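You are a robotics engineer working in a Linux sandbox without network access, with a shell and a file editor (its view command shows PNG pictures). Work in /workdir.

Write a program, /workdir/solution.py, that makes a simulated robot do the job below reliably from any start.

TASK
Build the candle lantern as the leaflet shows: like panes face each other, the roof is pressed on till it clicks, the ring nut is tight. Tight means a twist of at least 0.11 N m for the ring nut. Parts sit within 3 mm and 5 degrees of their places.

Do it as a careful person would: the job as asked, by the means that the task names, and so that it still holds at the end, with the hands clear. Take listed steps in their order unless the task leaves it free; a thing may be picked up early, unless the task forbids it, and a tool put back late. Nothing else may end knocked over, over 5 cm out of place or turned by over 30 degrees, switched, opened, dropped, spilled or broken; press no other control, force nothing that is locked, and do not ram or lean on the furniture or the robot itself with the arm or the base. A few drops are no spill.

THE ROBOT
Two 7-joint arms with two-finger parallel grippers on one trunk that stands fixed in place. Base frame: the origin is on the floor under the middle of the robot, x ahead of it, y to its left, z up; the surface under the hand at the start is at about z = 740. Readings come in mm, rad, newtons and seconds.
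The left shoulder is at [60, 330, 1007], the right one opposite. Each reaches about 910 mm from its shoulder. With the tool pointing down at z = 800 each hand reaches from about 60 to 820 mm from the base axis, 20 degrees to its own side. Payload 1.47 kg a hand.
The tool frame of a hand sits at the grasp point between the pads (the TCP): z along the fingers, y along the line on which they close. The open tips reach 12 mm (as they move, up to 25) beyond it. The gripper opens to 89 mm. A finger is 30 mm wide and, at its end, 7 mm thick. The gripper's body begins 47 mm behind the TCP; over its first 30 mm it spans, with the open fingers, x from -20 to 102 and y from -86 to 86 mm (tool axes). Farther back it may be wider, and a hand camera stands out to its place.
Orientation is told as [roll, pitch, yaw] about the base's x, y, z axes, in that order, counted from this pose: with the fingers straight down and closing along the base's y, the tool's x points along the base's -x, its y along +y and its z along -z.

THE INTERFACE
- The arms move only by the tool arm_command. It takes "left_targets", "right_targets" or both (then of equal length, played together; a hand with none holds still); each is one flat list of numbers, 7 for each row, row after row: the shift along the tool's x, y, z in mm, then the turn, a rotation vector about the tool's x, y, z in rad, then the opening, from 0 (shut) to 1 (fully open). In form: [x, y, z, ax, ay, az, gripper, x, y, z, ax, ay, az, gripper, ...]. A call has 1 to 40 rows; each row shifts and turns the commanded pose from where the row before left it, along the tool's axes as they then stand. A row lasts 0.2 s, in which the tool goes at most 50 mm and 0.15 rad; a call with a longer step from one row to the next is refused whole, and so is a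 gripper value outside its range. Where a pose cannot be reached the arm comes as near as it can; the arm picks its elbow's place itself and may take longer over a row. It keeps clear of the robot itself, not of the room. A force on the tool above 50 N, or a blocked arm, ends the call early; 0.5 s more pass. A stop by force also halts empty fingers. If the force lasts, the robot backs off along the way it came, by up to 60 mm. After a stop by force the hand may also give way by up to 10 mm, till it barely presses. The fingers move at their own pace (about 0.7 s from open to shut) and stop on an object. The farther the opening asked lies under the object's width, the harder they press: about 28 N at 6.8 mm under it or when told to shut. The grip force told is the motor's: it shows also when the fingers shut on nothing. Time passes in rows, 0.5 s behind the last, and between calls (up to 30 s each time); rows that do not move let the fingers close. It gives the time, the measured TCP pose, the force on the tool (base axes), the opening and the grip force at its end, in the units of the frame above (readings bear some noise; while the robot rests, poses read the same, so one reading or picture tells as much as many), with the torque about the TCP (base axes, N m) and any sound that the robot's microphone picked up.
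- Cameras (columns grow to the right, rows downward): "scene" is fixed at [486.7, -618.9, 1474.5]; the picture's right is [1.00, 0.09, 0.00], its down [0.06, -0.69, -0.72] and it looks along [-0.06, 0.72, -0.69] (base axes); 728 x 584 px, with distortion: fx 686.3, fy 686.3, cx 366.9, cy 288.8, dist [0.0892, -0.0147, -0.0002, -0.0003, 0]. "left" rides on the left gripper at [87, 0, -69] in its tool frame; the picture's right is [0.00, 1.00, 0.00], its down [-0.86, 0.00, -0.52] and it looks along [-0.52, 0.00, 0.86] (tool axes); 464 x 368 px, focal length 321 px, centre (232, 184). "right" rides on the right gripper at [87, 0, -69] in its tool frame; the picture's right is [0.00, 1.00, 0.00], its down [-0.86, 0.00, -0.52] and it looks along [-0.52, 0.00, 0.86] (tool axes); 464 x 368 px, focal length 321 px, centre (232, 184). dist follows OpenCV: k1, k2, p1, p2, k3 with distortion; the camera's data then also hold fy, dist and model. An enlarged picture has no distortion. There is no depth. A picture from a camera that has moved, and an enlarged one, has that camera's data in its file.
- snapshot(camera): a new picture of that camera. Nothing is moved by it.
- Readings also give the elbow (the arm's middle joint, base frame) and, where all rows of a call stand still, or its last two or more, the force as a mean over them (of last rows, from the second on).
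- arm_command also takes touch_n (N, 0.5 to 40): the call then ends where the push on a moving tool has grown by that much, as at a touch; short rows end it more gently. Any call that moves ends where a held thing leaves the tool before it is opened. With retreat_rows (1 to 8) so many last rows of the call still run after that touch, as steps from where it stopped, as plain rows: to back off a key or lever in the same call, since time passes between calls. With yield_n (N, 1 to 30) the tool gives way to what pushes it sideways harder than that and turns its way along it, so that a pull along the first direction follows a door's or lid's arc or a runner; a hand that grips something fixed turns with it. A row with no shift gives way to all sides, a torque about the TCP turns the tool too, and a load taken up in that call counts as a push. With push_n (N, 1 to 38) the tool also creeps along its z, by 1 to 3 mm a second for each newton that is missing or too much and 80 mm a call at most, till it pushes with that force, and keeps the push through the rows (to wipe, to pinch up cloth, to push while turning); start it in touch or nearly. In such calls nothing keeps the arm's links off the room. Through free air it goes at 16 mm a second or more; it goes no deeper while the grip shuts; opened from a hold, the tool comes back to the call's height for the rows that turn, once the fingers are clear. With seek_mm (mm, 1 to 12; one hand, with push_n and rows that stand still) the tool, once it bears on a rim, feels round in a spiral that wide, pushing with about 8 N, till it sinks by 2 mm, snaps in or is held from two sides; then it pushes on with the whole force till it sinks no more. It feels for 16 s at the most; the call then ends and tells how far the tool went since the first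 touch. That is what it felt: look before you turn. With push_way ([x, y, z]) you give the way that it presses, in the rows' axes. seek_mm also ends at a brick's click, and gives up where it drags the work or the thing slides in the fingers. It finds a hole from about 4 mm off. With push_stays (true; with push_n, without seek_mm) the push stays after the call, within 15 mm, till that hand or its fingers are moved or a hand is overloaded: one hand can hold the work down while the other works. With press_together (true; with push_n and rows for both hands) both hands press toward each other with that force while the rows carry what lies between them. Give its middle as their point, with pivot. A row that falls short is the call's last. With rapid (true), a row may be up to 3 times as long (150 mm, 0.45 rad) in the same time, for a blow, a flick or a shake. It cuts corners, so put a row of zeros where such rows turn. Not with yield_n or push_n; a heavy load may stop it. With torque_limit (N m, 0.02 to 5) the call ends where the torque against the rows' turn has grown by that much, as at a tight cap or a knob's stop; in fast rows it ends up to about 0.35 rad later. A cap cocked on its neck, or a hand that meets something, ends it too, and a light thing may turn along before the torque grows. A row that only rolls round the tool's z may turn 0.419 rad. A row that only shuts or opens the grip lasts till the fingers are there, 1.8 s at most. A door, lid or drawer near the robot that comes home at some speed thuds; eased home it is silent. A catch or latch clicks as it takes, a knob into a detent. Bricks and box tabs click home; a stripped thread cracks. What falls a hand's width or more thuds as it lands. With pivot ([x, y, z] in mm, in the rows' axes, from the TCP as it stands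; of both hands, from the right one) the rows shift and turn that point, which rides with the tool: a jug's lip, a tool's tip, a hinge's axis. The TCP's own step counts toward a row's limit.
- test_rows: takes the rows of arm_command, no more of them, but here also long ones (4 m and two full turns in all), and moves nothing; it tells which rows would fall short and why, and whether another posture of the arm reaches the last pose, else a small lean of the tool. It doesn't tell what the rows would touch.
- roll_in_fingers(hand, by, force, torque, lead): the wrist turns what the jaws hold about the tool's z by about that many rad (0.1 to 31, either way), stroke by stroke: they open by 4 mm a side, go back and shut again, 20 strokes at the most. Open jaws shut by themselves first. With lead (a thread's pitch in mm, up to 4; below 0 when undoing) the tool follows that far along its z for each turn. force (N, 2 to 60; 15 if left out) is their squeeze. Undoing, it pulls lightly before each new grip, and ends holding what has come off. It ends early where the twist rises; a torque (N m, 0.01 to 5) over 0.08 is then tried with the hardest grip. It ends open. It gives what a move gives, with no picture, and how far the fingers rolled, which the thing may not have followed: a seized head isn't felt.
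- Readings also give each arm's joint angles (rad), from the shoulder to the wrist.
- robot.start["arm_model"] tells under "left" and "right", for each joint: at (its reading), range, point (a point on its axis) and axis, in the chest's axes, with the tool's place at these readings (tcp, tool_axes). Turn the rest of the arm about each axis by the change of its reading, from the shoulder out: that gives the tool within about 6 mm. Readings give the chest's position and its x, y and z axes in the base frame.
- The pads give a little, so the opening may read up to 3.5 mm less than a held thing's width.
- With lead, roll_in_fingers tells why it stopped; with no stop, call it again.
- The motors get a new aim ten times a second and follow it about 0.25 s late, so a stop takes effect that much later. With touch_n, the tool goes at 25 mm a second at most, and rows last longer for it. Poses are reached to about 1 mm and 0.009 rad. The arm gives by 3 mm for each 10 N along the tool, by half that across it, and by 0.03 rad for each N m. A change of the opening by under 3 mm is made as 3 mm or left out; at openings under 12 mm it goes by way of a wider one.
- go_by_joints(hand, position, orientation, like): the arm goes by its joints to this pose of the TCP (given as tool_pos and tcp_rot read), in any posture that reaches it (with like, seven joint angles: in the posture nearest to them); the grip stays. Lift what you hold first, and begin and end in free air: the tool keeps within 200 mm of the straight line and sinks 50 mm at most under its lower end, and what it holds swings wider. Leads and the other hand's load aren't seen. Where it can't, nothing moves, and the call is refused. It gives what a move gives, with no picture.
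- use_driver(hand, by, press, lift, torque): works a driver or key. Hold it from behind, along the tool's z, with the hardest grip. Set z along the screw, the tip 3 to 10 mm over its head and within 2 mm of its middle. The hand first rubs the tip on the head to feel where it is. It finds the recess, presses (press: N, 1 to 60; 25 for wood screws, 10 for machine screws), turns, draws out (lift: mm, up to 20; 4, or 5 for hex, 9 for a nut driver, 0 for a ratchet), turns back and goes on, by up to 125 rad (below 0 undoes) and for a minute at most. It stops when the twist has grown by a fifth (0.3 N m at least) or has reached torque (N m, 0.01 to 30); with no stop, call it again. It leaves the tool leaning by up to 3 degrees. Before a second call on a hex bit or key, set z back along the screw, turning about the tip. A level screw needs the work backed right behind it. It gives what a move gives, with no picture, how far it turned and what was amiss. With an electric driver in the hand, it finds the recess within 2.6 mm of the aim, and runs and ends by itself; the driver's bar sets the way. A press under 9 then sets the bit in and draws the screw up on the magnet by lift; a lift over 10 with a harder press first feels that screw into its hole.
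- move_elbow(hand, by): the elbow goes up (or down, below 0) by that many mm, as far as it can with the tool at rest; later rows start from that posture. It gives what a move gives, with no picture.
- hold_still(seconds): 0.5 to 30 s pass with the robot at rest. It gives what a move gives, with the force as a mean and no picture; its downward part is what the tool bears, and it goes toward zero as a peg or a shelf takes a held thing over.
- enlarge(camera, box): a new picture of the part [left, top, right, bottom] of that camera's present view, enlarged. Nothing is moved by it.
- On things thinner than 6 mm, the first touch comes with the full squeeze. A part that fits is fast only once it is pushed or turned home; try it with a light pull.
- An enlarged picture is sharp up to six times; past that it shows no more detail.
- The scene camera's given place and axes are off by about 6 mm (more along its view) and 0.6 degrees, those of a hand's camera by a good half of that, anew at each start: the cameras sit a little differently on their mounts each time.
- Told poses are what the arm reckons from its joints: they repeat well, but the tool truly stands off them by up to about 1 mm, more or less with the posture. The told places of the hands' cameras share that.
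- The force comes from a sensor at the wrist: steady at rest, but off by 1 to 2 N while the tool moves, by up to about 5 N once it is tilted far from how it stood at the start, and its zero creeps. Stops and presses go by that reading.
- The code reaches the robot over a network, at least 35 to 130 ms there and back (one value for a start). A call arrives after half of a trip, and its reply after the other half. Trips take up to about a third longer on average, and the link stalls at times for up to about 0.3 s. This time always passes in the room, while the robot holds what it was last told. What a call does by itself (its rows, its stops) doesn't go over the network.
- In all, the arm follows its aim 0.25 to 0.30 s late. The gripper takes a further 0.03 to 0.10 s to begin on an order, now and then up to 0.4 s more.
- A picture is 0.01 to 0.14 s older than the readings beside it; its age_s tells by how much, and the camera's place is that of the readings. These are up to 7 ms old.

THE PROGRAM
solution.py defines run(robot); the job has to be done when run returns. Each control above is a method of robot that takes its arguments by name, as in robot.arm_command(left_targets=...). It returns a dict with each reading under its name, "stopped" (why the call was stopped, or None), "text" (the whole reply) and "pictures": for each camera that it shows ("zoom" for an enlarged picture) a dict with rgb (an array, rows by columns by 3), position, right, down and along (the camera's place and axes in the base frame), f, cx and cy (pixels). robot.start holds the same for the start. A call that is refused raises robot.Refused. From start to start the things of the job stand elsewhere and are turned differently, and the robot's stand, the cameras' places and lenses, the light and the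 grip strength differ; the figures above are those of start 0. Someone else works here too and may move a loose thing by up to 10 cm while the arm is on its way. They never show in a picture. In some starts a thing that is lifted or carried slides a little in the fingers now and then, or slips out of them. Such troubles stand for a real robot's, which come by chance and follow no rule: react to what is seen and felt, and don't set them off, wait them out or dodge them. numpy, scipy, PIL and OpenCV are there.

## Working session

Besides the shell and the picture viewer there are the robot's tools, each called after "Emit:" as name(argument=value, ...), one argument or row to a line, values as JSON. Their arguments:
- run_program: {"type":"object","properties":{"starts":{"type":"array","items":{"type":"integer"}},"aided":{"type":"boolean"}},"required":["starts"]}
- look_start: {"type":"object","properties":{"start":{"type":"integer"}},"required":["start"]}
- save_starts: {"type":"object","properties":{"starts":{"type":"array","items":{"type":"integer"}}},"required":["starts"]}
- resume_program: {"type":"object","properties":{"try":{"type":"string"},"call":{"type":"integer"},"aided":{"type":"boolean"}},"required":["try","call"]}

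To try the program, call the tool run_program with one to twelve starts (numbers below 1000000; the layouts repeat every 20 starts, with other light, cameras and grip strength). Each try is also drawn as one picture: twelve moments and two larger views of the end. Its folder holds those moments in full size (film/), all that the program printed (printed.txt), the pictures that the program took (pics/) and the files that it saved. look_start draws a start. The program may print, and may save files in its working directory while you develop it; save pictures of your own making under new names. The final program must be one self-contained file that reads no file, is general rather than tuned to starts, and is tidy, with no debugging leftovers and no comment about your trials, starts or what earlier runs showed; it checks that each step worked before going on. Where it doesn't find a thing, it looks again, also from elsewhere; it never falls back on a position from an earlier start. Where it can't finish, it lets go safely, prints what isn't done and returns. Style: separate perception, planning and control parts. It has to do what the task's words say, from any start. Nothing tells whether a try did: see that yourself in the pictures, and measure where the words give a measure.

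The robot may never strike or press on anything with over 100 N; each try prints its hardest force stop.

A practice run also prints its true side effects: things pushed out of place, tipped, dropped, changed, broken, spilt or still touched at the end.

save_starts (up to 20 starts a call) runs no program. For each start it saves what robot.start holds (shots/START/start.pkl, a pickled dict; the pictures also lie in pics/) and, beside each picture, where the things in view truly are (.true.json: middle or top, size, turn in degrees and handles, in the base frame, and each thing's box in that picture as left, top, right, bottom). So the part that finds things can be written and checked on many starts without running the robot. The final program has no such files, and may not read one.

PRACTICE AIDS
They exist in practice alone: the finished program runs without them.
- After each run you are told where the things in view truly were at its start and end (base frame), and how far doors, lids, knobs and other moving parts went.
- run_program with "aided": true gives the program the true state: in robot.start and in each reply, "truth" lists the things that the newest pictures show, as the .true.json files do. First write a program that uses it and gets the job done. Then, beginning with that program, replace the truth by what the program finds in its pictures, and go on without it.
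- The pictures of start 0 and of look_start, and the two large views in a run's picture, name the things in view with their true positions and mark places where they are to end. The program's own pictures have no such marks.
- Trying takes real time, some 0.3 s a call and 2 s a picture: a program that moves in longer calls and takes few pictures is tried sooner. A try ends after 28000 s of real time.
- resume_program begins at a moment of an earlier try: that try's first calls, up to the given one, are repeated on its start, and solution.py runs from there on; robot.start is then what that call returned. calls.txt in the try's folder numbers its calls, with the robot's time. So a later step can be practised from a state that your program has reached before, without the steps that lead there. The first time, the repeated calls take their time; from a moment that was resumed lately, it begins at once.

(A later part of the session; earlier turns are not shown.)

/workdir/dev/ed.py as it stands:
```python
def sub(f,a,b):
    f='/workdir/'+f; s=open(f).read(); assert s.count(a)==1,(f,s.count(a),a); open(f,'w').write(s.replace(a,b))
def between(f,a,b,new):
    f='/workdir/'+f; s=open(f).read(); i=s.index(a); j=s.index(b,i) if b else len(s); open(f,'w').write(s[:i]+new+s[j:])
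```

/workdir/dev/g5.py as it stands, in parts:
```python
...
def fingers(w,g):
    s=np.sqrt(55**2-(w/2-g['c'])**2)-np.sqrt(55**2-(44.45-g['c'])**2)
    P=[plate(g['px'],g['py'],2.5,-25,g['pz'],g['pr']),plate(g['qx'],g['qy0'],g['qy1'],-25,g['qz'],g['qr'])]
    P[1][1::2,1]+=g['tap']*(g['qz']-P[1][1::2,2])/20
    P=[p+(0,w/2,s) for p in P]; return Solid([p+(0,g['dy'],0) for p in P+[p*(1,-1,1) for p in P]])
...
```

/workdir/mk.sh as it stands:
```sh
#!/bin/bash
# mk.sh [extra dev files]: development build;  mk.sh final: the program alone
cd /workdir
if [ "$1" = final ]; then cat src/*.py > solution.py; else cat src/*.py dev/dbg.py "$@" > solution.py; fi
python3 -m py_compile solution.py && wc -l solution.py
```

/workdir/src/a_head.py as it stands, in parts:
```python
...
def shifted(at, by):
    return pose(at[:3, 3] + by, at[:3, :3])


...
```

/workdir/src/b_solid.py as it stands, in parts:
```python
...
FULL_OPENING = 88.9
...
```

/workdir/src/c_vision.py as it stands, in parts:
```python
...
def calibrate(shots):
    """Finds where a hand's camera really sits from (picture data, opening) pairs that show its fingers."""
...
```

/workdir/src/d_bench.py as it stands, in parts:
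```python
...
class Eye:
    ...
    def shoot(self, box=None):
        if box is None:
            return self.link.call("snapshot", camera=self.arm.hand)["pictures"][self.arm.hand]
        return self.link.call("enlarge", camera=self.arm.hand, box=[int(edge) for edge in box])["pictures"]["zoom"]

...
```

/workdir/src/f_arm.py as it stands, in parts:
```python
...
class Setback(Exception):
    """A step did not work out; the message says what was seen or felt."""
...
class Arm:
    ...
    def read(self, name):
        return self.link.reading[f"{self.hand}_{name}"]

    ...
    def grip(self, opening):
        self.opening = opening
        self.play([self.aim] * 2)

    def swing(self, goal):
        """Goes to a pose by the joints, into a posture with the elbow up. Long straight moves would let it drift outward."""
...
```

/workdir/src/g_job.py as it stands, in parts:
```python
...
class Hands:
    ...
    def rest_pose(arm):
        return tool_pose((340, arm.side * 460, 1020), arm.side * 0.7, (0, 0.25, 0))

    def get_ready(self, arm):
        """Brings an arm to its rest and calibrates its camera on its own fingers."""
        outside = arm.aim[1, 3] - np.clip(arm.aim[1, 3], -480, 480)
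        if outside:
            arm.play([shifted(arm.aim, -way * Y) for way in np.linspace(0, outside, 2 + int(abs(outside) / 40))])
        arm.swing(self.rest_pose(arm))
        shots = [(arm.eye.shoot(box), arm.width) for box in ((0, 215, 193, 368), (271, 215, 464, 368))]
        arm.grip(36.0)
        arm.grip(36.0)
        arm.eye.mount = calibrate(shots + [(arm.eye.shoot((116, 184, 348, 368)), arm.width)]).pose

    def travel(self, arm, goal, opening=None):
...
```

```bash
cd /workdir && python3 - <<'E'
exec(open('/workdir/dev/ed.py').read())
sub('src/g_job.py','''        """Brings an arm to its rest and calibrates its camera on its own fingers."""''','''        """Brings an arm to its rest and calibrates its camera on its own fingers, if need be before other backgrounds."""''')
sub('src/g_job.py','''        arm.swing(self.rest_pose(arm))
        shots = [(arm.eye.shoot(box), arm.width) for box in ((0, 215, 193, 368), (271, 215, 464, 368))]
        arm.grip(36.0)
        arm.grip(36.0)
        arm.eye.mount = calibrate(shots + [(arm.eye.shoot((116, 184, 348, 368)), arm.width)]).pose
''','''        for ahead in (0, 60, 120):
            arm.swing(shifted(self.rest_pose(arm), ahead * X))
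            shots = [(arm.eye.shoot(box), arm.width) for box in ((0, 215, 193, 368), (271, 215, 464, 368))]
            arm.grip(36.0)
            arm.grip(36.0)
            fit = calibrate(shots + [(arm.eye.shoot((116, 184, 348, 368)), arm.width)])
            if fit.quality > 0.7:
                arm.eye.mount = fit.pose
                return
            arm.grip(FULL_OPENING)
        raise Setback(f"the {arm.hand} camera does not show its own fingers clearly")
''')
E
cat src/b_solid.py | sed -n 1,102p; sed -n 262,470p src/c_vision.py
```

```text
# ======================================================================================
# Shapes: every part is a union of convex pieces, with its foot at z = 0
# ======================================================================================

class Solid:
    def __init__(self, pieces):
        self.pieces = [np.asarray(piece, float) for piece in pieces]
        self.points = np.vstack(self.pieces)
        ends = np.cumsum([len(piece) for piece in self.pieces])
        self.spans = list(zip(np.r_[0, ends[:-1]], ends))
        self.middle = (self.points.min(0) + self.points.max(0)) / 2

    @cached_property
    def faces(self):
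        return np.unique(ConvexHull(self.points).equations.round(4), axis=0)

    def distance(self, points):
        """Lower bound of each point's distance from the solid's hull; negative inside."""
        return (points @ self.faces[:, :3].T + self.faces[:, 3]).max(1)


def loft(*levels):
    """Corners of a stack of rectangles, each given as (x0, x1, y0, y1, z)."""
    return np.array([(x, y, z) for x0, x1, y0, y1, z in levels for x in (x0, x1) for y in (y0, y1)], float)


def block(x0, x1, y0, y1, z0, z1):
    return loft((x0, x1, y0, y1, z0), (x0, x1, y0, y1, z1))


def lathe(*levels, sides=40):
    """Corners of a round body, given as (radius, z) levels."""
    angles = np.arange(sides) * 2 * np.pi / sides
    return np.array([(r * np.cos(a), r * np.sin(a), z) for r, z in levels for a in angles])


def hoop(radius, thickness, height, segments=20):
    """Convex segments of a ring that stands in the x-z plane."""
    section = lathe((thickness / 2, 0), sides=10) + radius * X
    cuts = [section @ turn(a * Y).T + height * Z for a in np.linspace(0, 2 * np.pi, segments + 1)]
    return [np.vstack(pair) for pair in zip(cuts, cuts[1:])]


def square(half, z):
    return -half, half, -half, half, z


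def post_pieces():
    lip = loft((36.2, 41.2, 47.9, 52.2, 12), (36.2, 41.2, 47.9, 52.2, 104.6), (36.2, 41.2, 49.4, 51, 108))
    return [loft((41, 52.2, 41, 52.2, 12), (41, 52.2, 41, 52.2, 104.6), (42.8, 51, 42.8, 51, 108)),
            loft((36.2, 44.2, 36.2, 44.2, 12), (36.2, 44.2, 36.2, 44.2, 104.6), (36.2, 42.7, 36.2, 42.7, 108)),
            lip, lip[:, [1, 0, 2]]]


QUARTERS = np.arange(4) * np.pi / 2
BASE = Solid([loft(square(55, 0), square(55, 11.8))])
POST = Solid(post_pieces())
FRAME = Solid(BASE.pieces + [piece @ turn(yaw * Z).T for yaw in QUARTERS for piece in POST.pieces])
CUP = Solid([lathe((19.2, 0), (20.05, 1), (20.05, 28))])
CANDLE = Solid([lathe((16, 0), (17.03, 1.5), (17.03, 52.4), (15, 54))])
PANE = Solid([loft(*((-x, x, -1.5, 1.5, z) for x, z in ((38.5, 0), (40.5, 2), (40.5, 91), (38.5, 93))))])
PANE_RIM = np.array([(x, 0, z) for x in np.linspace(-40.5, 40.5, 15) for z in np.linspace(0, 93, 17)
                     if abs(x) > 40 or z in (0, 93)])
ROOF = Solid([loft(square(55.6, 0), square(55.6, 10.3), square(25, 34.3)), lathe((22, 34.3), (22, 56))])
STUD = Solid([lathe((3, 56), (3, 76), sides=8)])
COWL = Solid([lathe((28.05, 0), (28.05, 9), (5, 12))])
NUT = Solid([lathe((11.02, 0), (11.02, 10.8), (6.7, 13.6))] + hoop(13.05, 6.2, 27.5))
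RACK = Solid([block(-52.5, 52.5, -100, 100, 0, 24)])
RACK_SLOTS = (-78, -26, 26, 78)
RACK_FLOOR = 6.0

# How a pane that has slid back down may stand: beside its slot, leaning in it, or cocked with its lower edge on its end.
ASKEW = ([pose((0, aside, 18)) for aside in (-12, -6, 6, 12)] + [pose(axes=turn(lean * X)) for lean in (-0.04, 0.04)] +
         [pose(side * (41.5 - 18 / np.tan(angle)) * X, turn(-side * angle * Y)) @ pose(side * 38.5 * X)
          for angle in np.radians([12.5, 14, 16, 18, 21, 24, 28]) for side in (1, -1)])

# `symmetry` is the turn after which the upright part looks the same, 0 for a round one; `rests` are its poses on the
# table, the usual one first.
Kind = namedtuple("Kind", "name solid colour symmetry rests")
ON_FOOT = np.eye(4)
NUT_ON_SIDE = pose((0, 21.2, 13.6), turn(np.radians(105) * X))
CANDLE_ON_SIDE = pose((0, 27, 17), turn(np.pi / 2 * X))
PANE_FLAT = pose((0, 46.5, 1.5), turn(np.pi / 2 * X))
KINDS = {kind.name: kind for kind in (
    Kind("frame", FRAME, "dark", np.pi / 2, [ON_FOOT]),
    Kind("roof", ROOF, "dark", np.pi / 2, [ON_FOOT]),
    Kind("cup", CUP, "brass", 0, [ON_FOOT]),
    Kind("candle", CANDLE, "pale", 0, [ON_FOOT, CANDLE_ON_SIDE]),
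    Kind("cowl", COWL, "copper", 0, [ON_FOOT]),
    Kind("nut", NUT, "brass", np.pi, [NUT_ON_SIDE, ON_FOOT]),
    Kind("rack", RACK, "rack", np.pi, [ON_FOOT]),
    Kind("orange pane", PANE, "orange", np.pi, [PANE_FLAT]),
    Kind("green pane", PANE, "green", np.pi, [PANE_FLAT]))}

ORDER = ["cup", "candle", "orange pane", "orange pane", "green pane", "green pane", "roof", "cowl", "nut"]

# Heights of a part's foot in the frame: when it is home, and where it may first meet something on its way in.
Seat = namedtuple("Seat", "home mouth")
SEATS = {CUP: Seat(6.5, 11.8), CANDLE: Seat(9.0, 34.5), PANE: Seat(11.8, 108.0),
         ROOF: Seat(100.0, 108.0), COWL: Seat(156.0, 176.0), NUT: Seat(168.0, 176.0)}
PANE_OFFSET = 46.05

    telling = np.abs(slopes) > 1.0
    return float(np.median(offsets[telling] / slopes[telling])) if telling.any() else 0.0


# ======================================================================================
# Perception: finding things on the table
# ======================================================================================

def blobs(mask, least):
    """Masks of the connected patches of at least that many pixels, largest first."""
    _, labels, stats, _ = cv2.connectedComponentsWithStats(mask.astype(np.uint8))
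    areas = stats[:, cv2.CC_STAT_AREA]
    return [labels == k for k in np.argsort(-areas) if k and areas[k] >= least]


def pixels_of(mask):
    return np.argwhere(mask)[:, ::-1]


def filled(mask):
    result = np.zeros(mask.shape, np.uint8)
    if mask.any():
        cv2.fillConvexPoly(result, cv2.convexHull(pixels_of(mask).astype(np.int32)), 1)
    return result


def table_patches(picture):
    table = cv2.morphologyEx((picture.likeness("table") > 0.5).astype(np.uint8), cv2.MORPH_OPEN, disc(3))
    return blobs(table & (1 - picture.hidden), 2500)


def paper_patches(picture):
    """Light grey patches too large to be the candle that lie beyond the table's near edge."""
    table = np.any(table_patches(picture) or [np.zeros(picture.shape, bool)], axis=0)
    if not table.any():
        return []
    red, yellow, bright = log_colours(picture.rgb)
    paper = (yellow - picture.tint[1] < -0.065) & (bright > np.median(bright[table]) - 0.2)
    paper = cv2.morphologyEx(paper.astype(np.uint8) & (1 - picture.hidden), cv2.MORPH_OPEN, disc(1))
    near_edge = picture.on_level(pixels_of(table)[::7], TABLE)[:, 0].min()
    spots = [(patch, picture.on_level(pixels_of(patch), TABLE + 54))
             for patch in blobs(cv2.morphologyEx(paper, cv2.MORPH_CLOSE, disc(2)), 400)]
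    return [patch for patch, spot in spots if np.ptp(spot, axis=0).max() > 95 and spot[:, 0].min() > near_edge + 60]


def search_area(picture):
    """The part of a picture that shows the table top, without the leaflet's drawings."""
    area = filled(np.any(table_patches(picture) or [np.zeros(picture.shape, bool)], axis=0))
    for patch in paper_patches(picture):
        area &= 1 - filled(patch)
    return area


def agreement(picture, likeness, solid, at):
    """How well colour fills the silhouette and stops at its rim, and which share of it is in view."""
    inside = picture.silhouette(solid, at)
    if inside.sum() < 20:
        return 0.0, 0.0
    pixels = picture.project(carry(at, solid.points))
    whole = cv2.contourArea(cv2.convexHull(pixels.astype(np.float32)))
    rim = cv2.dilate(inside, disc(max(2, 5 * picture.scale(at[:3, 3])))) & (1 - inside) & (1 - picture.hidden)
    seen = inside & (1 - picture.hidden)
    if seen.sum() < 20 or rim.sum() < 10:
        return 0.0, 0.0
    share = seen.sum() / inside.sum() * min(1.0, filled(inside).sum() / whole)
    return likeness[seen > 0].mean() - likeness[rim > 0].mean(), share


def slide_into_place(picture, likeness, solid, at, reach):
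    """Slides a silhouette over the picture by up to `reach` mm; gives the best score and its pose."""
    middle = carry(at, solid.middle)
    scale = picture.scale(middle)
    rim, reach = int(max(2, 5 * scale)), int(reach * scale) + 1
    pixels = picture.project(carry(at, solid.points))
    corner = np.floor(pixels.min(0)).astype(int) - rim - 1
    size = np.ceil(pixels.max(0)).astype(int) - corner + rim + 2
    if size.max() > 900:
        return -1.0, at
    inside = paint(pixels - corner, solid, tuple(size[::-1])).astype(np.float32)
    around = cv2.dilate(inside, disc(rim)) - inside
    vote = ((2 * likeness - 1) * (1 - picture.hidden)).astype(np.float32)
    window = cv2.warpAffine(vote, np.c_[np.eye(2), reach - corner], tuple(map(int, size + 2 * reach)))
    scores = cv2.matchTemplate(window, inside / inside.sum() - around / around.sum(), cv2.TM_CCORR) / 2
    _, best, _, spot = cv2.minMaxLoc(scores)
    target = picture.on_level(picture.project([middle]) + np.array(spot) - reach, middle[2])[0]
    return best, shifted(at, target - middle)


def support(views, solid, at):
    """How well a pose explains all (picture, likeness) pairs; less where few of them show it."""
    scores, shares = np.transpose([agreement(*view, solid, at) for view in views])
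    return np.average(scores, weights=shares ** 3) * min(1.0, 0.6 + shares.sum() / 2) if shares.max() > 0.45 else 0.0


def poses_on_patch(picture, likeness, patch, kind, rest):
    """The few poses in which a thing, resting on the table in that way, best covers a patch of its colour."""
    solid, symmetry = kind.solid, kind.symmetry if rest is ON_FOOT else 2 * np.pi
    middle = carry(rest, solid.middle)
    spots = picture.on_level(pixels_of(patch), TABLE + middle[2])
    x, y, _ = picture.on_level(pixels_of(patch).mean(0), TABLE + middle[2])[0]
    reach = 0.3 * np.ptp(solid.points, axis=0).max() + 0.3 * np.ptp(spots, axis=0).max()

    def slid(starts, reach):
        found = [slide_into_place(picture, likeness, solid, at, reach) for at in starts]
        return [at for _, at in sorted(found, key=lambda entry: -entry[0])]

    yaws = np.arange(0, symmetry, np.radians(10)) if symmetry else [0.0]
    rough = slid([upright(x, y, TABLE, yaw) @ pose(-middle * (1, 1, 0)) @ rest for yaw in yaws], reach)
    return [slid([turned(at, carry(at, solid.middle), yaw) for yaw in ((-0.06, 0, 0.06) if symmetry else (0,))], 8)[0]
            for at in rough[:3]]


def search(pictures, kind, rests, areas):
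    """The poses on the table, within the robot's reach, that best explain the pictures, as (score, pose), best first."""
    views = [(picture, picture.likeness(kind.colour)) for picture in pictures]
    least = 0.12 * np.prod(np.sort(np.ptp(kind.solid.points, axis=0))[1:])
    poses = []
    for (picture, likeness), area in zip(views, areas):
        scale = picture.scale(picture.on_level(picture.centre, TABLE)[0])
        for patch in blobs((likeness > 0.5) & (area > 0) & (picture.hidden == 0), least * scale ** 2)[:6]:
            poses += [at for rest in rests for at in poses_on_patch(picture, likeness, patch, kind, rest)]
    return sorted(((support(views, kind.solid, at), at) for at in poses if np.linalg.norm(at[:2, 3]) < 850),
                  key=lambda entry: -entry[0])


def find_leaflet(pictures):
    """The leaning board as (solid, pose), from its lower edge; what is not seen of its width is added on both sides."""
    rims = [np.zeros((0, 2))]
    for picture in pictures:
        table = picture.likeness("table") > 0.5
        for patch in paper_patches(picture):
            rim = (cv2.dilate(filled(patch), disc(2)) > filled(patch)) & table
            rims.append(picture.on_level(pixels_of(rim), TABLE)[:, :2])
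    rim = np.vstack(rims)
    if len(rim) < 60:
        return None

    def edge(yaw):
        along, across = (rim @ turn(yaw * Z)[:2, :2]).T
        offset = np.percentile(across, 10)
        return yaw, offset, along[np.abs(across - offset) < 5]

    yaw, offset, along = max(map(edge, np.radians(np.arange(-130, -50))), key=lambda found: len(found[2]))
    half = max(215.0, 425.0 - np.ptp(along) / 2)
    board = Solid([loft((-half, half, 0, 193, 0), (-half, half, 131, 137, 266))])
    return board, upright(0, 0, TABLE, yaw) @ pose(((along.min() + along.max()) / 2, offset, 0))


def top_edge_support(pictures, colour, at):
    """How clearly, from 0 to 1, a pane's top edge shows in all pictures. In the frame its faces show little colour."""
    lines = [carry(at, [(x, y, 93) for x in range(-30, 31, 3)]) for y in range(-8, 9)]
    scores = []
    for picture in pictures:
        if picture.shows(lines[8]):
            contrast = picture.contrast(colour)
            across = [np.median(picture.sample(contrast, line)) for line in lines]
            scores.append(ramp(max(across[5:12]) - max(min(across), 0), 0.1, 0.4))
    return min(scores, default=0.0)


def panes_in_rack(pictures, rack):
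    """(colour, pose) for each slot of the rack that seems to hold a pane."""
    slots = [rack @ pose((0, y, RACK_FLOOR)) for y in RACK_SLOTS]
    votes, weights = np.zeros((len(slots), 2)), np.zeros(len(slots))
    upper = Solid([block(-36, 36, -1.5, 1.5, 25, 90)])
    for picture in pictures:
        likenesses = [picture.likeness(colour) for colour in ("orange", "green")]
        covers = [picture.silhouette(PANE, slot) for slot in slots] + [picture.hidden]
        for k, slot in enumerate(slots):
            own = (picture.silhouette(upper, slot) > 0) & ~np.any(covers[:k] + covers[k + 1:], axis=0)
            votes[k] += [likeness[own].sum() for likeness in likenesses]
            weights[k] += own.sum()
    return [(("orange", "green")[vote.argmax()], slot) for vote, weight, slot in zip(votes, weights, slots)
            if vote.max() > 0.3 * weight > 0]


def pane_scores(views, middles, axes):
    """For many poses of a pane at once: the votes that its face collects in all (picture, votes) pairs."""
    face = np.array([(x, 0, z) for x in np.linspace(-36, 36, 8) for z in np.linspace(-42, 42, 9)])
    points, scores = middles[:, None] + face @ axes.transpose(0, 2, 1), 0.0
    for picture, votes in views:
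        sights = middles - picture.camera[:3, 3]
        slants = np.abs(np.sum(sights * axes[:, :, 1], 1)) / np.linalg.norm(sights, axis=1)
        scores += slants * picture.sample(votes, points).mean(1)
    return scores


def hunt_pane(views, seed):
    """(score, pose) of a pane that may rest in any way. Draws poses at random, ever closer round the best so far."""
    spots = np.vstack([picture.on_level(pixels_of(votes > 0.3), TABLE + height)
                       for picture, votes in views for height in (2, 25, 50, 70)])
    if len(spots) == 0:
        return 0.0, np.eye(4)
    chance = np.random.default_rng(seed)
    middles, turns = chance.choice(spots, 4000), Rotation.random(4000, chance)
    for spread in np.geomspace(20, 1, 24):
        parents = chance.choice(np.argsort(-pane_scores(views, middles, turns.as_matrix()))[:int(20 + 8 * spread)], 800)
        middles = middles[parents] + chance.normal(0, spread / 2, (800, 3))
        turns = turns[parents] * Rotation.from_rotvec(chance.normal(0, spread / 60, (800, 3)))
        middles[:, 2] = np.maximum(middles[:, 2], TABLE + np.abs(turns.as_matrix()[:, 2]) @ np.ptp(PANE.points, axis=0) / 2)
    scores = pane_scores(views, middles, turns.as_matrix())
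    best = scores.argmax()
    return scores[best], pose(middles[best], turns[best].as_matrix()) @ pose(-PANE.middle)
```

```bash
cd /workdir && cat src/e_plan.py; sed -n 283,288p src/d_bench.py
```

```text
# ======================================================================================
# Planning: grasps, seats, clearance and routes
# ======================================================================================

# Width between the pads, opening on approach, heights of the finger tips above the part's lowest point (the deepest
# grasp first), for a lying part the point on its axis over which the hand stands, by how much the width may turn
# out less, and, once one is chosen, the tool's pose in the part's frame.
Grasp = namedtuple("Grasp", "width opening tips along give on_part", defaults=[0.0, 4.0, None])
GRASPS = {CUP: Grasp(40.1, 58.0, [9.5]), CANDLE: Grasp(34.0, 52.0, [29.0]), PANE: Grasp(3.0, 16.0, [54.0, 70.0], give=1.5),
          ROOF: Grasp(44.0, 64.0, [36.0]), COWL: Grasp(56.1, 72.0, [1.8]), NUT: Grasp(6.2, 30.0, [20.0], give=3.0)}
SIDE_GRASPS = {NUT: Grasp(22.0, 38.0, [2.0], -4.0), CANDLE: Grasp(34.0, 52.0, [8.0], 8.0),
               PANE: Grasp(81.0, FULL_OPENING, [0.0], 30.0)}

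CARRY_HEIGHT = 122.0
FIRST_TURN = 4.0
LOOKING = pose(-80 * Z)

Plan = namedtuple("Plan", "thing picker grasp builder seat room")


def lifting(thing):
    """The step from a grasp back to where the part is at carrying height, and no nearer than where the hand looks at it."""
    return pose(min(thing.lowest - TABLE - CARRY_HEIGHT - 8, LOOKING[2, 3]) * Z)


def hover_height(kind):
    """Height of a carried part's foot when it arrives over the frame."""
    return max(SEATS[kind.solid].mouth, 108.0) + 25.0


def stand_off(kind):
    """The step from over the seat to where the hand looks at it: for the stud, the camera goes straight above."""
    return pose((-55 if kind.solid in (COWL, NUT) else 0, 0, 0))


def coming_in(kind):
    """The steps from the hand's last pose in the frame to those it has to reach coming and going."""
    above = pose(-max(hover_height(kind) - SEATS[kind.solid].home, 65.0 if kind.solid is ROOF else 48.0) * Z)
    return [above, above @ stand_off(kind)]


def cloud(points):
    """Points all over the box that holds the given ones."""
    low, high = points.min(0), points.max(0)
    spacing = max(9.0, (high - low).min() / 5)
    grid = np.array(list(itertools.product(*(np.linspace(a, b, 2 + int((b - a) / spacing)) for a, b in zip(low, high)))))
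    return grid[np.any((grid == low) | (grid == high), axis=1)]


def hand_pieces(opening):
    """Bounds of the fingers, the knuckles, the body, the camera on its strut, the box on the back and the wrist."""
    knuckle = 55 + 0.36 * opening
    return finger_tips(opening).pieces + finger_roots(opening).pieces + [
        block(-20, 20, -knuckle, knuckle, -77, -42), block(-34, 36, -55, 55, -170, -77),
        block(74, 108, -17, 17, -96, -60), block(30, 80, -8, 8, -125, -80), block(-56, -30, -17, 17, -117, -80),
        block(-55, 55, -55, 55, -280, -170)]


@cache
def hand_cloud(opening):
    return np.vstack([cloud(piece) for piece in hand_pieces(opening)])


@cache
def hand_solids(opening):
    return [Solid([piece]) for piece in hand_pieces(opening)]


def clearance(points, bodies, least=60.0):
    """The least distance between the points and the (solid, pose) pairs, if under `least`; negative where they overlap."""
    for solid, at in bodies:
        local = carry(inverse(at), points)
        near = np.all((local > solid.points.min(0) - least) & (local < solid.points.max(0) + least), axis=1)
        if near.any():
            least = min(least, solid.distance(local[near]).min())
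    return least


def from_above(thing, grasp, point, heading, tips, lean=0.0):
    """The grasp over a point, at that heading, with the tips that high on the part and the hand leant toward its camera."""
    height = thing.lowest + tips + 13 * np.sin(lean)
    tool = tool_pose((point[0], point[1], height), heading, -lean * Y) @ pose((-20 * lean, 0, -finger_reach(grasp.width)))
    return grasp._replace(on_part=inverse(thing.pose) @ tool)


def grasps_of(thing):
    """The grasps after which a part can be built in. A lying one gets its top on the camera's side."""
    kind = thing.kind
    if thing.lying:
        grasp, level = SIDE_GRASPS[kind.solid], Thing(kind, max(kind.rests, key=tilt_of))
        return [from_above(level, grasp, carry(level.pose, grasp.along * Z), np.pi / 2, grasp.tips[0])]
    grasp, headings = GRASPS[kind.solid], np.arange(0, 2 * np.pi, kind.symmetry or np.pi / 12)
    return [from_above(Thing(kind, ON_FOOT), grasp, (0, 0), heading, tips) for tips in grasp.tips for heading in headings]


def rough_grasps_of(thing):
    """Grasps from any side, leant or shallow for room or reach, that will do to move a part. It may turn in them."""
    if thing.kind.solid is PANE:
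        return rough_pane_grasps(thing)
    usual = (SIDE_GRASPS if thing.lying else GRASPS)[thing.kind.solid]
    heights = [0.0] if thing.lying else [usual.tips[0], np.ptp(thing.kind.solid.points[:, 2]) - 9]
    points, grasps = carry(thing.pose, thing.kind.solid.points), []
    points = points[points[:, 2] >= thing.lowest + heights[0]]
    for heading in yaw_of(thing.pose) + np.arange(0, 2 * np.pi, np.pi / 12):
        seen = points @ turn(heading * Z)
        width, middle = np.ptp(seen[:, 1]).round(), turn(heading * Z) @ (seen.min(0) + seen.max(0)) / 2
        grasp = Grasp(width, min(width + 15, FULL_OPENING), heights, give=width - usual.width + 4)
        grasps += [from_above(thing, grasp, middle, heading, tips, lean) for tips in heights for lean in (0.0, 0.17, 0.34)]
    return [grasp for grasp in grasps if grasp.width < FULL_OPENING - 6]


def rough_pane_grasps(thing):
    """Grasps by the edges or by the faces, as nearly from above as the slope of a stray pane allows."""
    up, grasps = thing.pose[2, :3], []
    for y, lean in itertools.product((X, -X, Y, -Y), (0.0, 0.25, -0.25)):
        if abs(up @ y) < 0.7:
            z = turn(lean * y) @ (y * (up @ y) - up) / np.sqrt(1 - (up @ y) ** 2)
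            axes, grasp = np.column_stack([np.cross(y, z), y, z]), (SIDE_GRASPS if y[0] else GRASPS)[PANE]
            spots = np.outer((0, 15, 30), Z) if y[0] else [axes @ (x, 0, -deep) for x in (0, -30, 30) for deep in (12, 26)]
            grasps += [grasp._replace(on_part=pose(PANE.middle + spot - finger_reach(grasp.width) * z, axes)) for spot in spots]
    return grasps


def pose_in_hand(kind):
    """Where an upright part sits in the tool frame when it was taken as planned."""
    grasp = GRASPS[kind.solid]
    return inverse(tool_pose((grasp.tips[0] + finger_reach(grasp.width)) * Z, 0.0))


def between_pads(kind, in_hand):
    """A part's pose in the tool frame once the pads have closed on it, centred and, if upright, counted from the usual yaw."""
    axes = in_hand[:3, :3]
    if axes[2, 2] < -0.99:
        yaw = yaw_of(inverse(pose_in_hand(kind)) @ in_hand)
        axes = pose_in_hand(kind)[:3, :3] @ turn((wrap(yaw, np.pi / 2) if kind.solid is ROOF else 0.0) * Z)
    return pose(in_hand[:3, 3] * (1, 0, 1), axes)


def screwing_heading(arm, bench):
    """The hand's heading over the lantern with the wrist midway between its stops."""
    return arm.bearing(bench.frame.pose) + arm.side * 3.1


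def seats_of(kind, bench, arm):
    """The poses in the frame to which an arm may bring a part; the nut's leaves the wrist room for its first turn."""
    if kind.solid is not NUT:
        return bench.open_seats(kind)
    return [upright(0, 0, SEATS[NUT].home, screwing_heading(arm, bench) + FIRST_TURN / 2 - yaw_of(bench.frame.pose))]


def room_for(tool, opening, bodies):
    """The room round a hand. A pane is too thin to show how deep the hand is in it, so its rim is tested against the hand."""
    room = clearance(carry(tool, hand_cloud(opening)), bodies)
    rims = [carry(at, PANE_RIM) for solid, at in bodies if solid is PANE and room < 8]
    return clearance(np.vstack(rims), [(solid, tool) for solid in hand_solids(opening)], room) if rims else room


def merit(arm, tool, steps, opening, bodies):
    """Room round the hand counts most, then an easy posture. The poses those steps away have to be in reach too."""
    stretch, wound = max(arm.stretch(tool @ step) for step in steps), arm.wrist_turn(tool)
    if stretch > arm.REACH or not 0.15 < wound < 5.6:
        return -np.inf
    room = np.interp(room_for(tool, opening, bodies), (-15, 0, 3, 8, 22), (-120, -25, 15, 40, 54))
    return room - 1.5 * abs(wound - 1.2) - stretch / 60 - max(stretch - 660, 0) / 6


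def best_of(options):
    """The few best of some (merit, option) pairs, without those that are out of reach."""
    return sorted((entry for entry in options if np.isfinite(entry[0])), key=lambda entry: -entry[0])[:3]


def picks_for(arm, thing, grasps, bodies):
    """(merit, grasp) for the best ways in which an arm takes a part; a deep and straight grasp counts for more."""
    tools = [thing.pose @ grasp.on_part for grasp in grasps]
    deepest, steps = min(tool[2, 3] for tool in tools), [lifting(thing)]

    def worth(tool, grasp):
        open_and_shut = min(merit(arm, tool, steps, opening, bodies) for opening in (grasp.opening, grasp.width))
        return open_and_shut - (tool[2, 3] - deepest) - 35 * np.hypot(*tool[:2, 2])

    return best_of((worth(tool, grasp), grasp) for tool, grasp in zip(tools, grasps) if tilt_of(tool) > 2.4)


def plans_for(arms, bench, thing, instead_of=None):
    """(merit, plan) for the ways to build a part in, best first. A lying part changes hands to get upright."""
    kind, plans = thing.kind, []
    bodies, surroundings = bench.bodies(thing, instead_of), bench.surroundings(thing, instead_of)
    for picker, other in (arms, arms[::-1]):
        builder = other if thing.lying else picker
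        places = best_of((merit(builder, bench.frame.pose @ seat @ inverse(pose_in_hand(kind)), coming_in(kind),
                                GRASPS[kind.solid].opening, surroundings), seat) for seat in seats_of(kind, bench, builder))
        for first, grasp in picks_for(picker, thing, grasps_of(thing), bodies):
            room = room_for(thing.pose @ grasp.on_part, grasp.opening, bodies)
            plans += [(first + second, Plan(thing, picker, grasp, builder, seat, room)) for second, seat in places]
    return sorted(plans, key=lambda entry: -entry[0])


def free_spots(arms, bench, thing):
    """The middles of a few bare patches of table, well within both arms' reach, with room for a part and a hand."""
    hull = ConvexHull(bench.table).equations
    radius = np.linalg.norm((carry(thing.pose, thing.kind.solid.points) - thing.middle)[:, :2], axis=1).max()
    grid = [np.array((x, y, TABLE + 10)) for x in range(240, 660, 20) for y in range(-300, 301, 20)
            if (hull @ (x, y, 1)).max() < -15]
    rooms = [clearance(spot[None], bench.bodies(thing), radius + 60) - radius for spot in grid]

    def worth(entry):
        spot, room = entry
        return min(room, 15) * 10 + room - max(arm.stretch(tool_pose(spot, 0.0)) for arm in arms) / 5

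    spots = []
    for spot, room in sorted(zip(grid, rooms), key=worth, reverse=True):
        if not spots or (room > 12 and all(np.linalg.norm(spot - other) > 70 for other in spots)):
            spots.append(spot)
    return spots[:4] or [thing.middle]


def plan_relay(arms, bench, thing):
    """(arm, grasp, new pose) to move a part that cannot well be built in from where it is, or None.

    The part keeps its slope; only a pane that stands on its long edge is tipped, so that it comes to lie flat.
    """
    grasps, bodies, options = grasps_of(thing) + rough_grasps_of(thing), bench.bodies(thing), []
    picks = [(arm, *pick) for arm in arms for pick in picks_for(arm, thing, grasps, bodies)]
    normal = thing.pose[:3, 1]
    on_long_edge = thing.kind.solid is PANE and thing.lying and normal[2] < 0.3
    set_down = Thing(thing.kind, pose(axes=turn(0.3 * on_long_edge * np.cross(normal, Z))) @ thing.pose)
    for spot, yaw in itertools.product(free_spots(arms, bench, thing), np.arange(8) * np.pi / 4):
        at = shifted(turned(set_down.pose, set_down.middle, yaw), (*(spot - set_down.middle)[:2], TABLE - set_down.lowest))
        moved = Thing(thing.kind, at)
        onward = max((worth for worth, _ in plans_for(arms, bench, moved, instead_of=thing)), default=-200.0)
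        options += [(first + merit(arm, at @ grasp.on_part, [lifting(moved)], grasp.opening, bodies) + onward, (arm, grasp, at))
                    for arm, first, grasp in picks]
    return next((relay for _, relay in best_of(options)), None)


def resting_place(arms, bench, hold):
    """Where to put a held part away: back where it was found, or upright on a free spot."""
    if hold.origin is not None:
        return hold.origin
    spot = free_spots(arms, bench, Thing(hold.kind, np.eye(4)))[0]
    return upright(spot[0], spot[1], TABLE, hold.arm.bearing(pose(spot)) + hold.arm.side * 1.2)


def view_from_above(arm, thing):
    """A tool pose that has the camera straight over a part; for a far part the hand turns so as to spare the arm."""
    tools = [tool_pose((0, 0, 0), arm.bearing(thing.pose) + arm.side * wound, (0, 0.3, 0)) for wound in (0.6, 1.6, 2.6)]
    views = [shifted(tool, thing.middle + 260 * Z - carry(tool, CAMERA_MOUNT[:3, 3])) for tool in tools]
    return min(views, key=lambda view: max(arm.stretch(view), 660))


def meeting_pose(giver):
    """Where a hand holds out a lying part, its top pointing up and toward the other hand."""
    return tool_pose((400, 0, 990), giver.side * np.pi / 2, (0, 0.916, 0))


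def taking_over(taker, hold):
    """The tool pose that takes a held-out part upright, clear of the hand that holds it."""
    kind = hold.kind
    giver = [(solid, hold.arm.measured()) for solid in hand_solids(hold.grasp.width)]
    tools = [hold.pose @ upright(0, 0, 0, yaw) @ inverse(pose_in_hand(kind)) for yaw in QUARTERS[::2 if kind.symmetry else 1]]
    return max(tools, key=lambda tool: merit(taker, tool, [LOOKING], GRASPS[kind.solid].opening, giver))


def route(arm, goal, opening, bodies):
    """Waypoints up, across and down to the goal; the way across clears any loose thing, and the given bodies."""
    start = arm.aim
    cargo = [carry(arm.hold.in_hand, cloud(arm.hold.kind.solid.points))] if arm.hold else []
    points = np.vstack([hand_cloud(opening)] + cargo)
    level = shifted(goal, (start[2, 3] - goal[2, 3]) * Z)
    swept = np.vstack([carry(at, points) for at in arm.arc(level) + arm.trace([level], 40.0, 0.4)]) - start[2, 3] * Z

    def room(height):
        return clearance(swept + height * Z, bodies, 25.0)

    lowest = max(TABLE + CARRY_HEIGHT - swept[:, 2].min(), min(start[2, 3], goal[2, 3]))
    heights = np.arange(lowest, max(lowest, 1100) + 1, 5.0)
    height = next((height for height in heights if room(height) > 20), None) or max(heights, key=room)
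    return [shifted(at, max(height - at[2, 3], 0) * Z) for at in (start, goal)] + [goal]


    return max(fits, key=lambda fit: fit.quality)


def measure_dropped(eye, thing, others):
    """Fits a part that may rest on any side, seen from above. The ends of a lying candle differ only by the wick."""
    kind, picture = thing.kind, eye.look_at(*thing.body, 35)
```

```bash
cd /workdir && ./mk.sh final && grep -nE "open\(|pickle|LOG|truth|TODO|debug|start [0-9]" solution.py; python3 -m pyflakes solution.py 2>&1 | head; cp solution.py old/final_a.py
```

```text
1989 solution.py
1787:    def bring_into_the_open(self, thing):
1801:            self.bring_into_the_open(plan.thing if plan else self.bench.loose_ones(name)[0])
python3.13: No module named pyflakes
```

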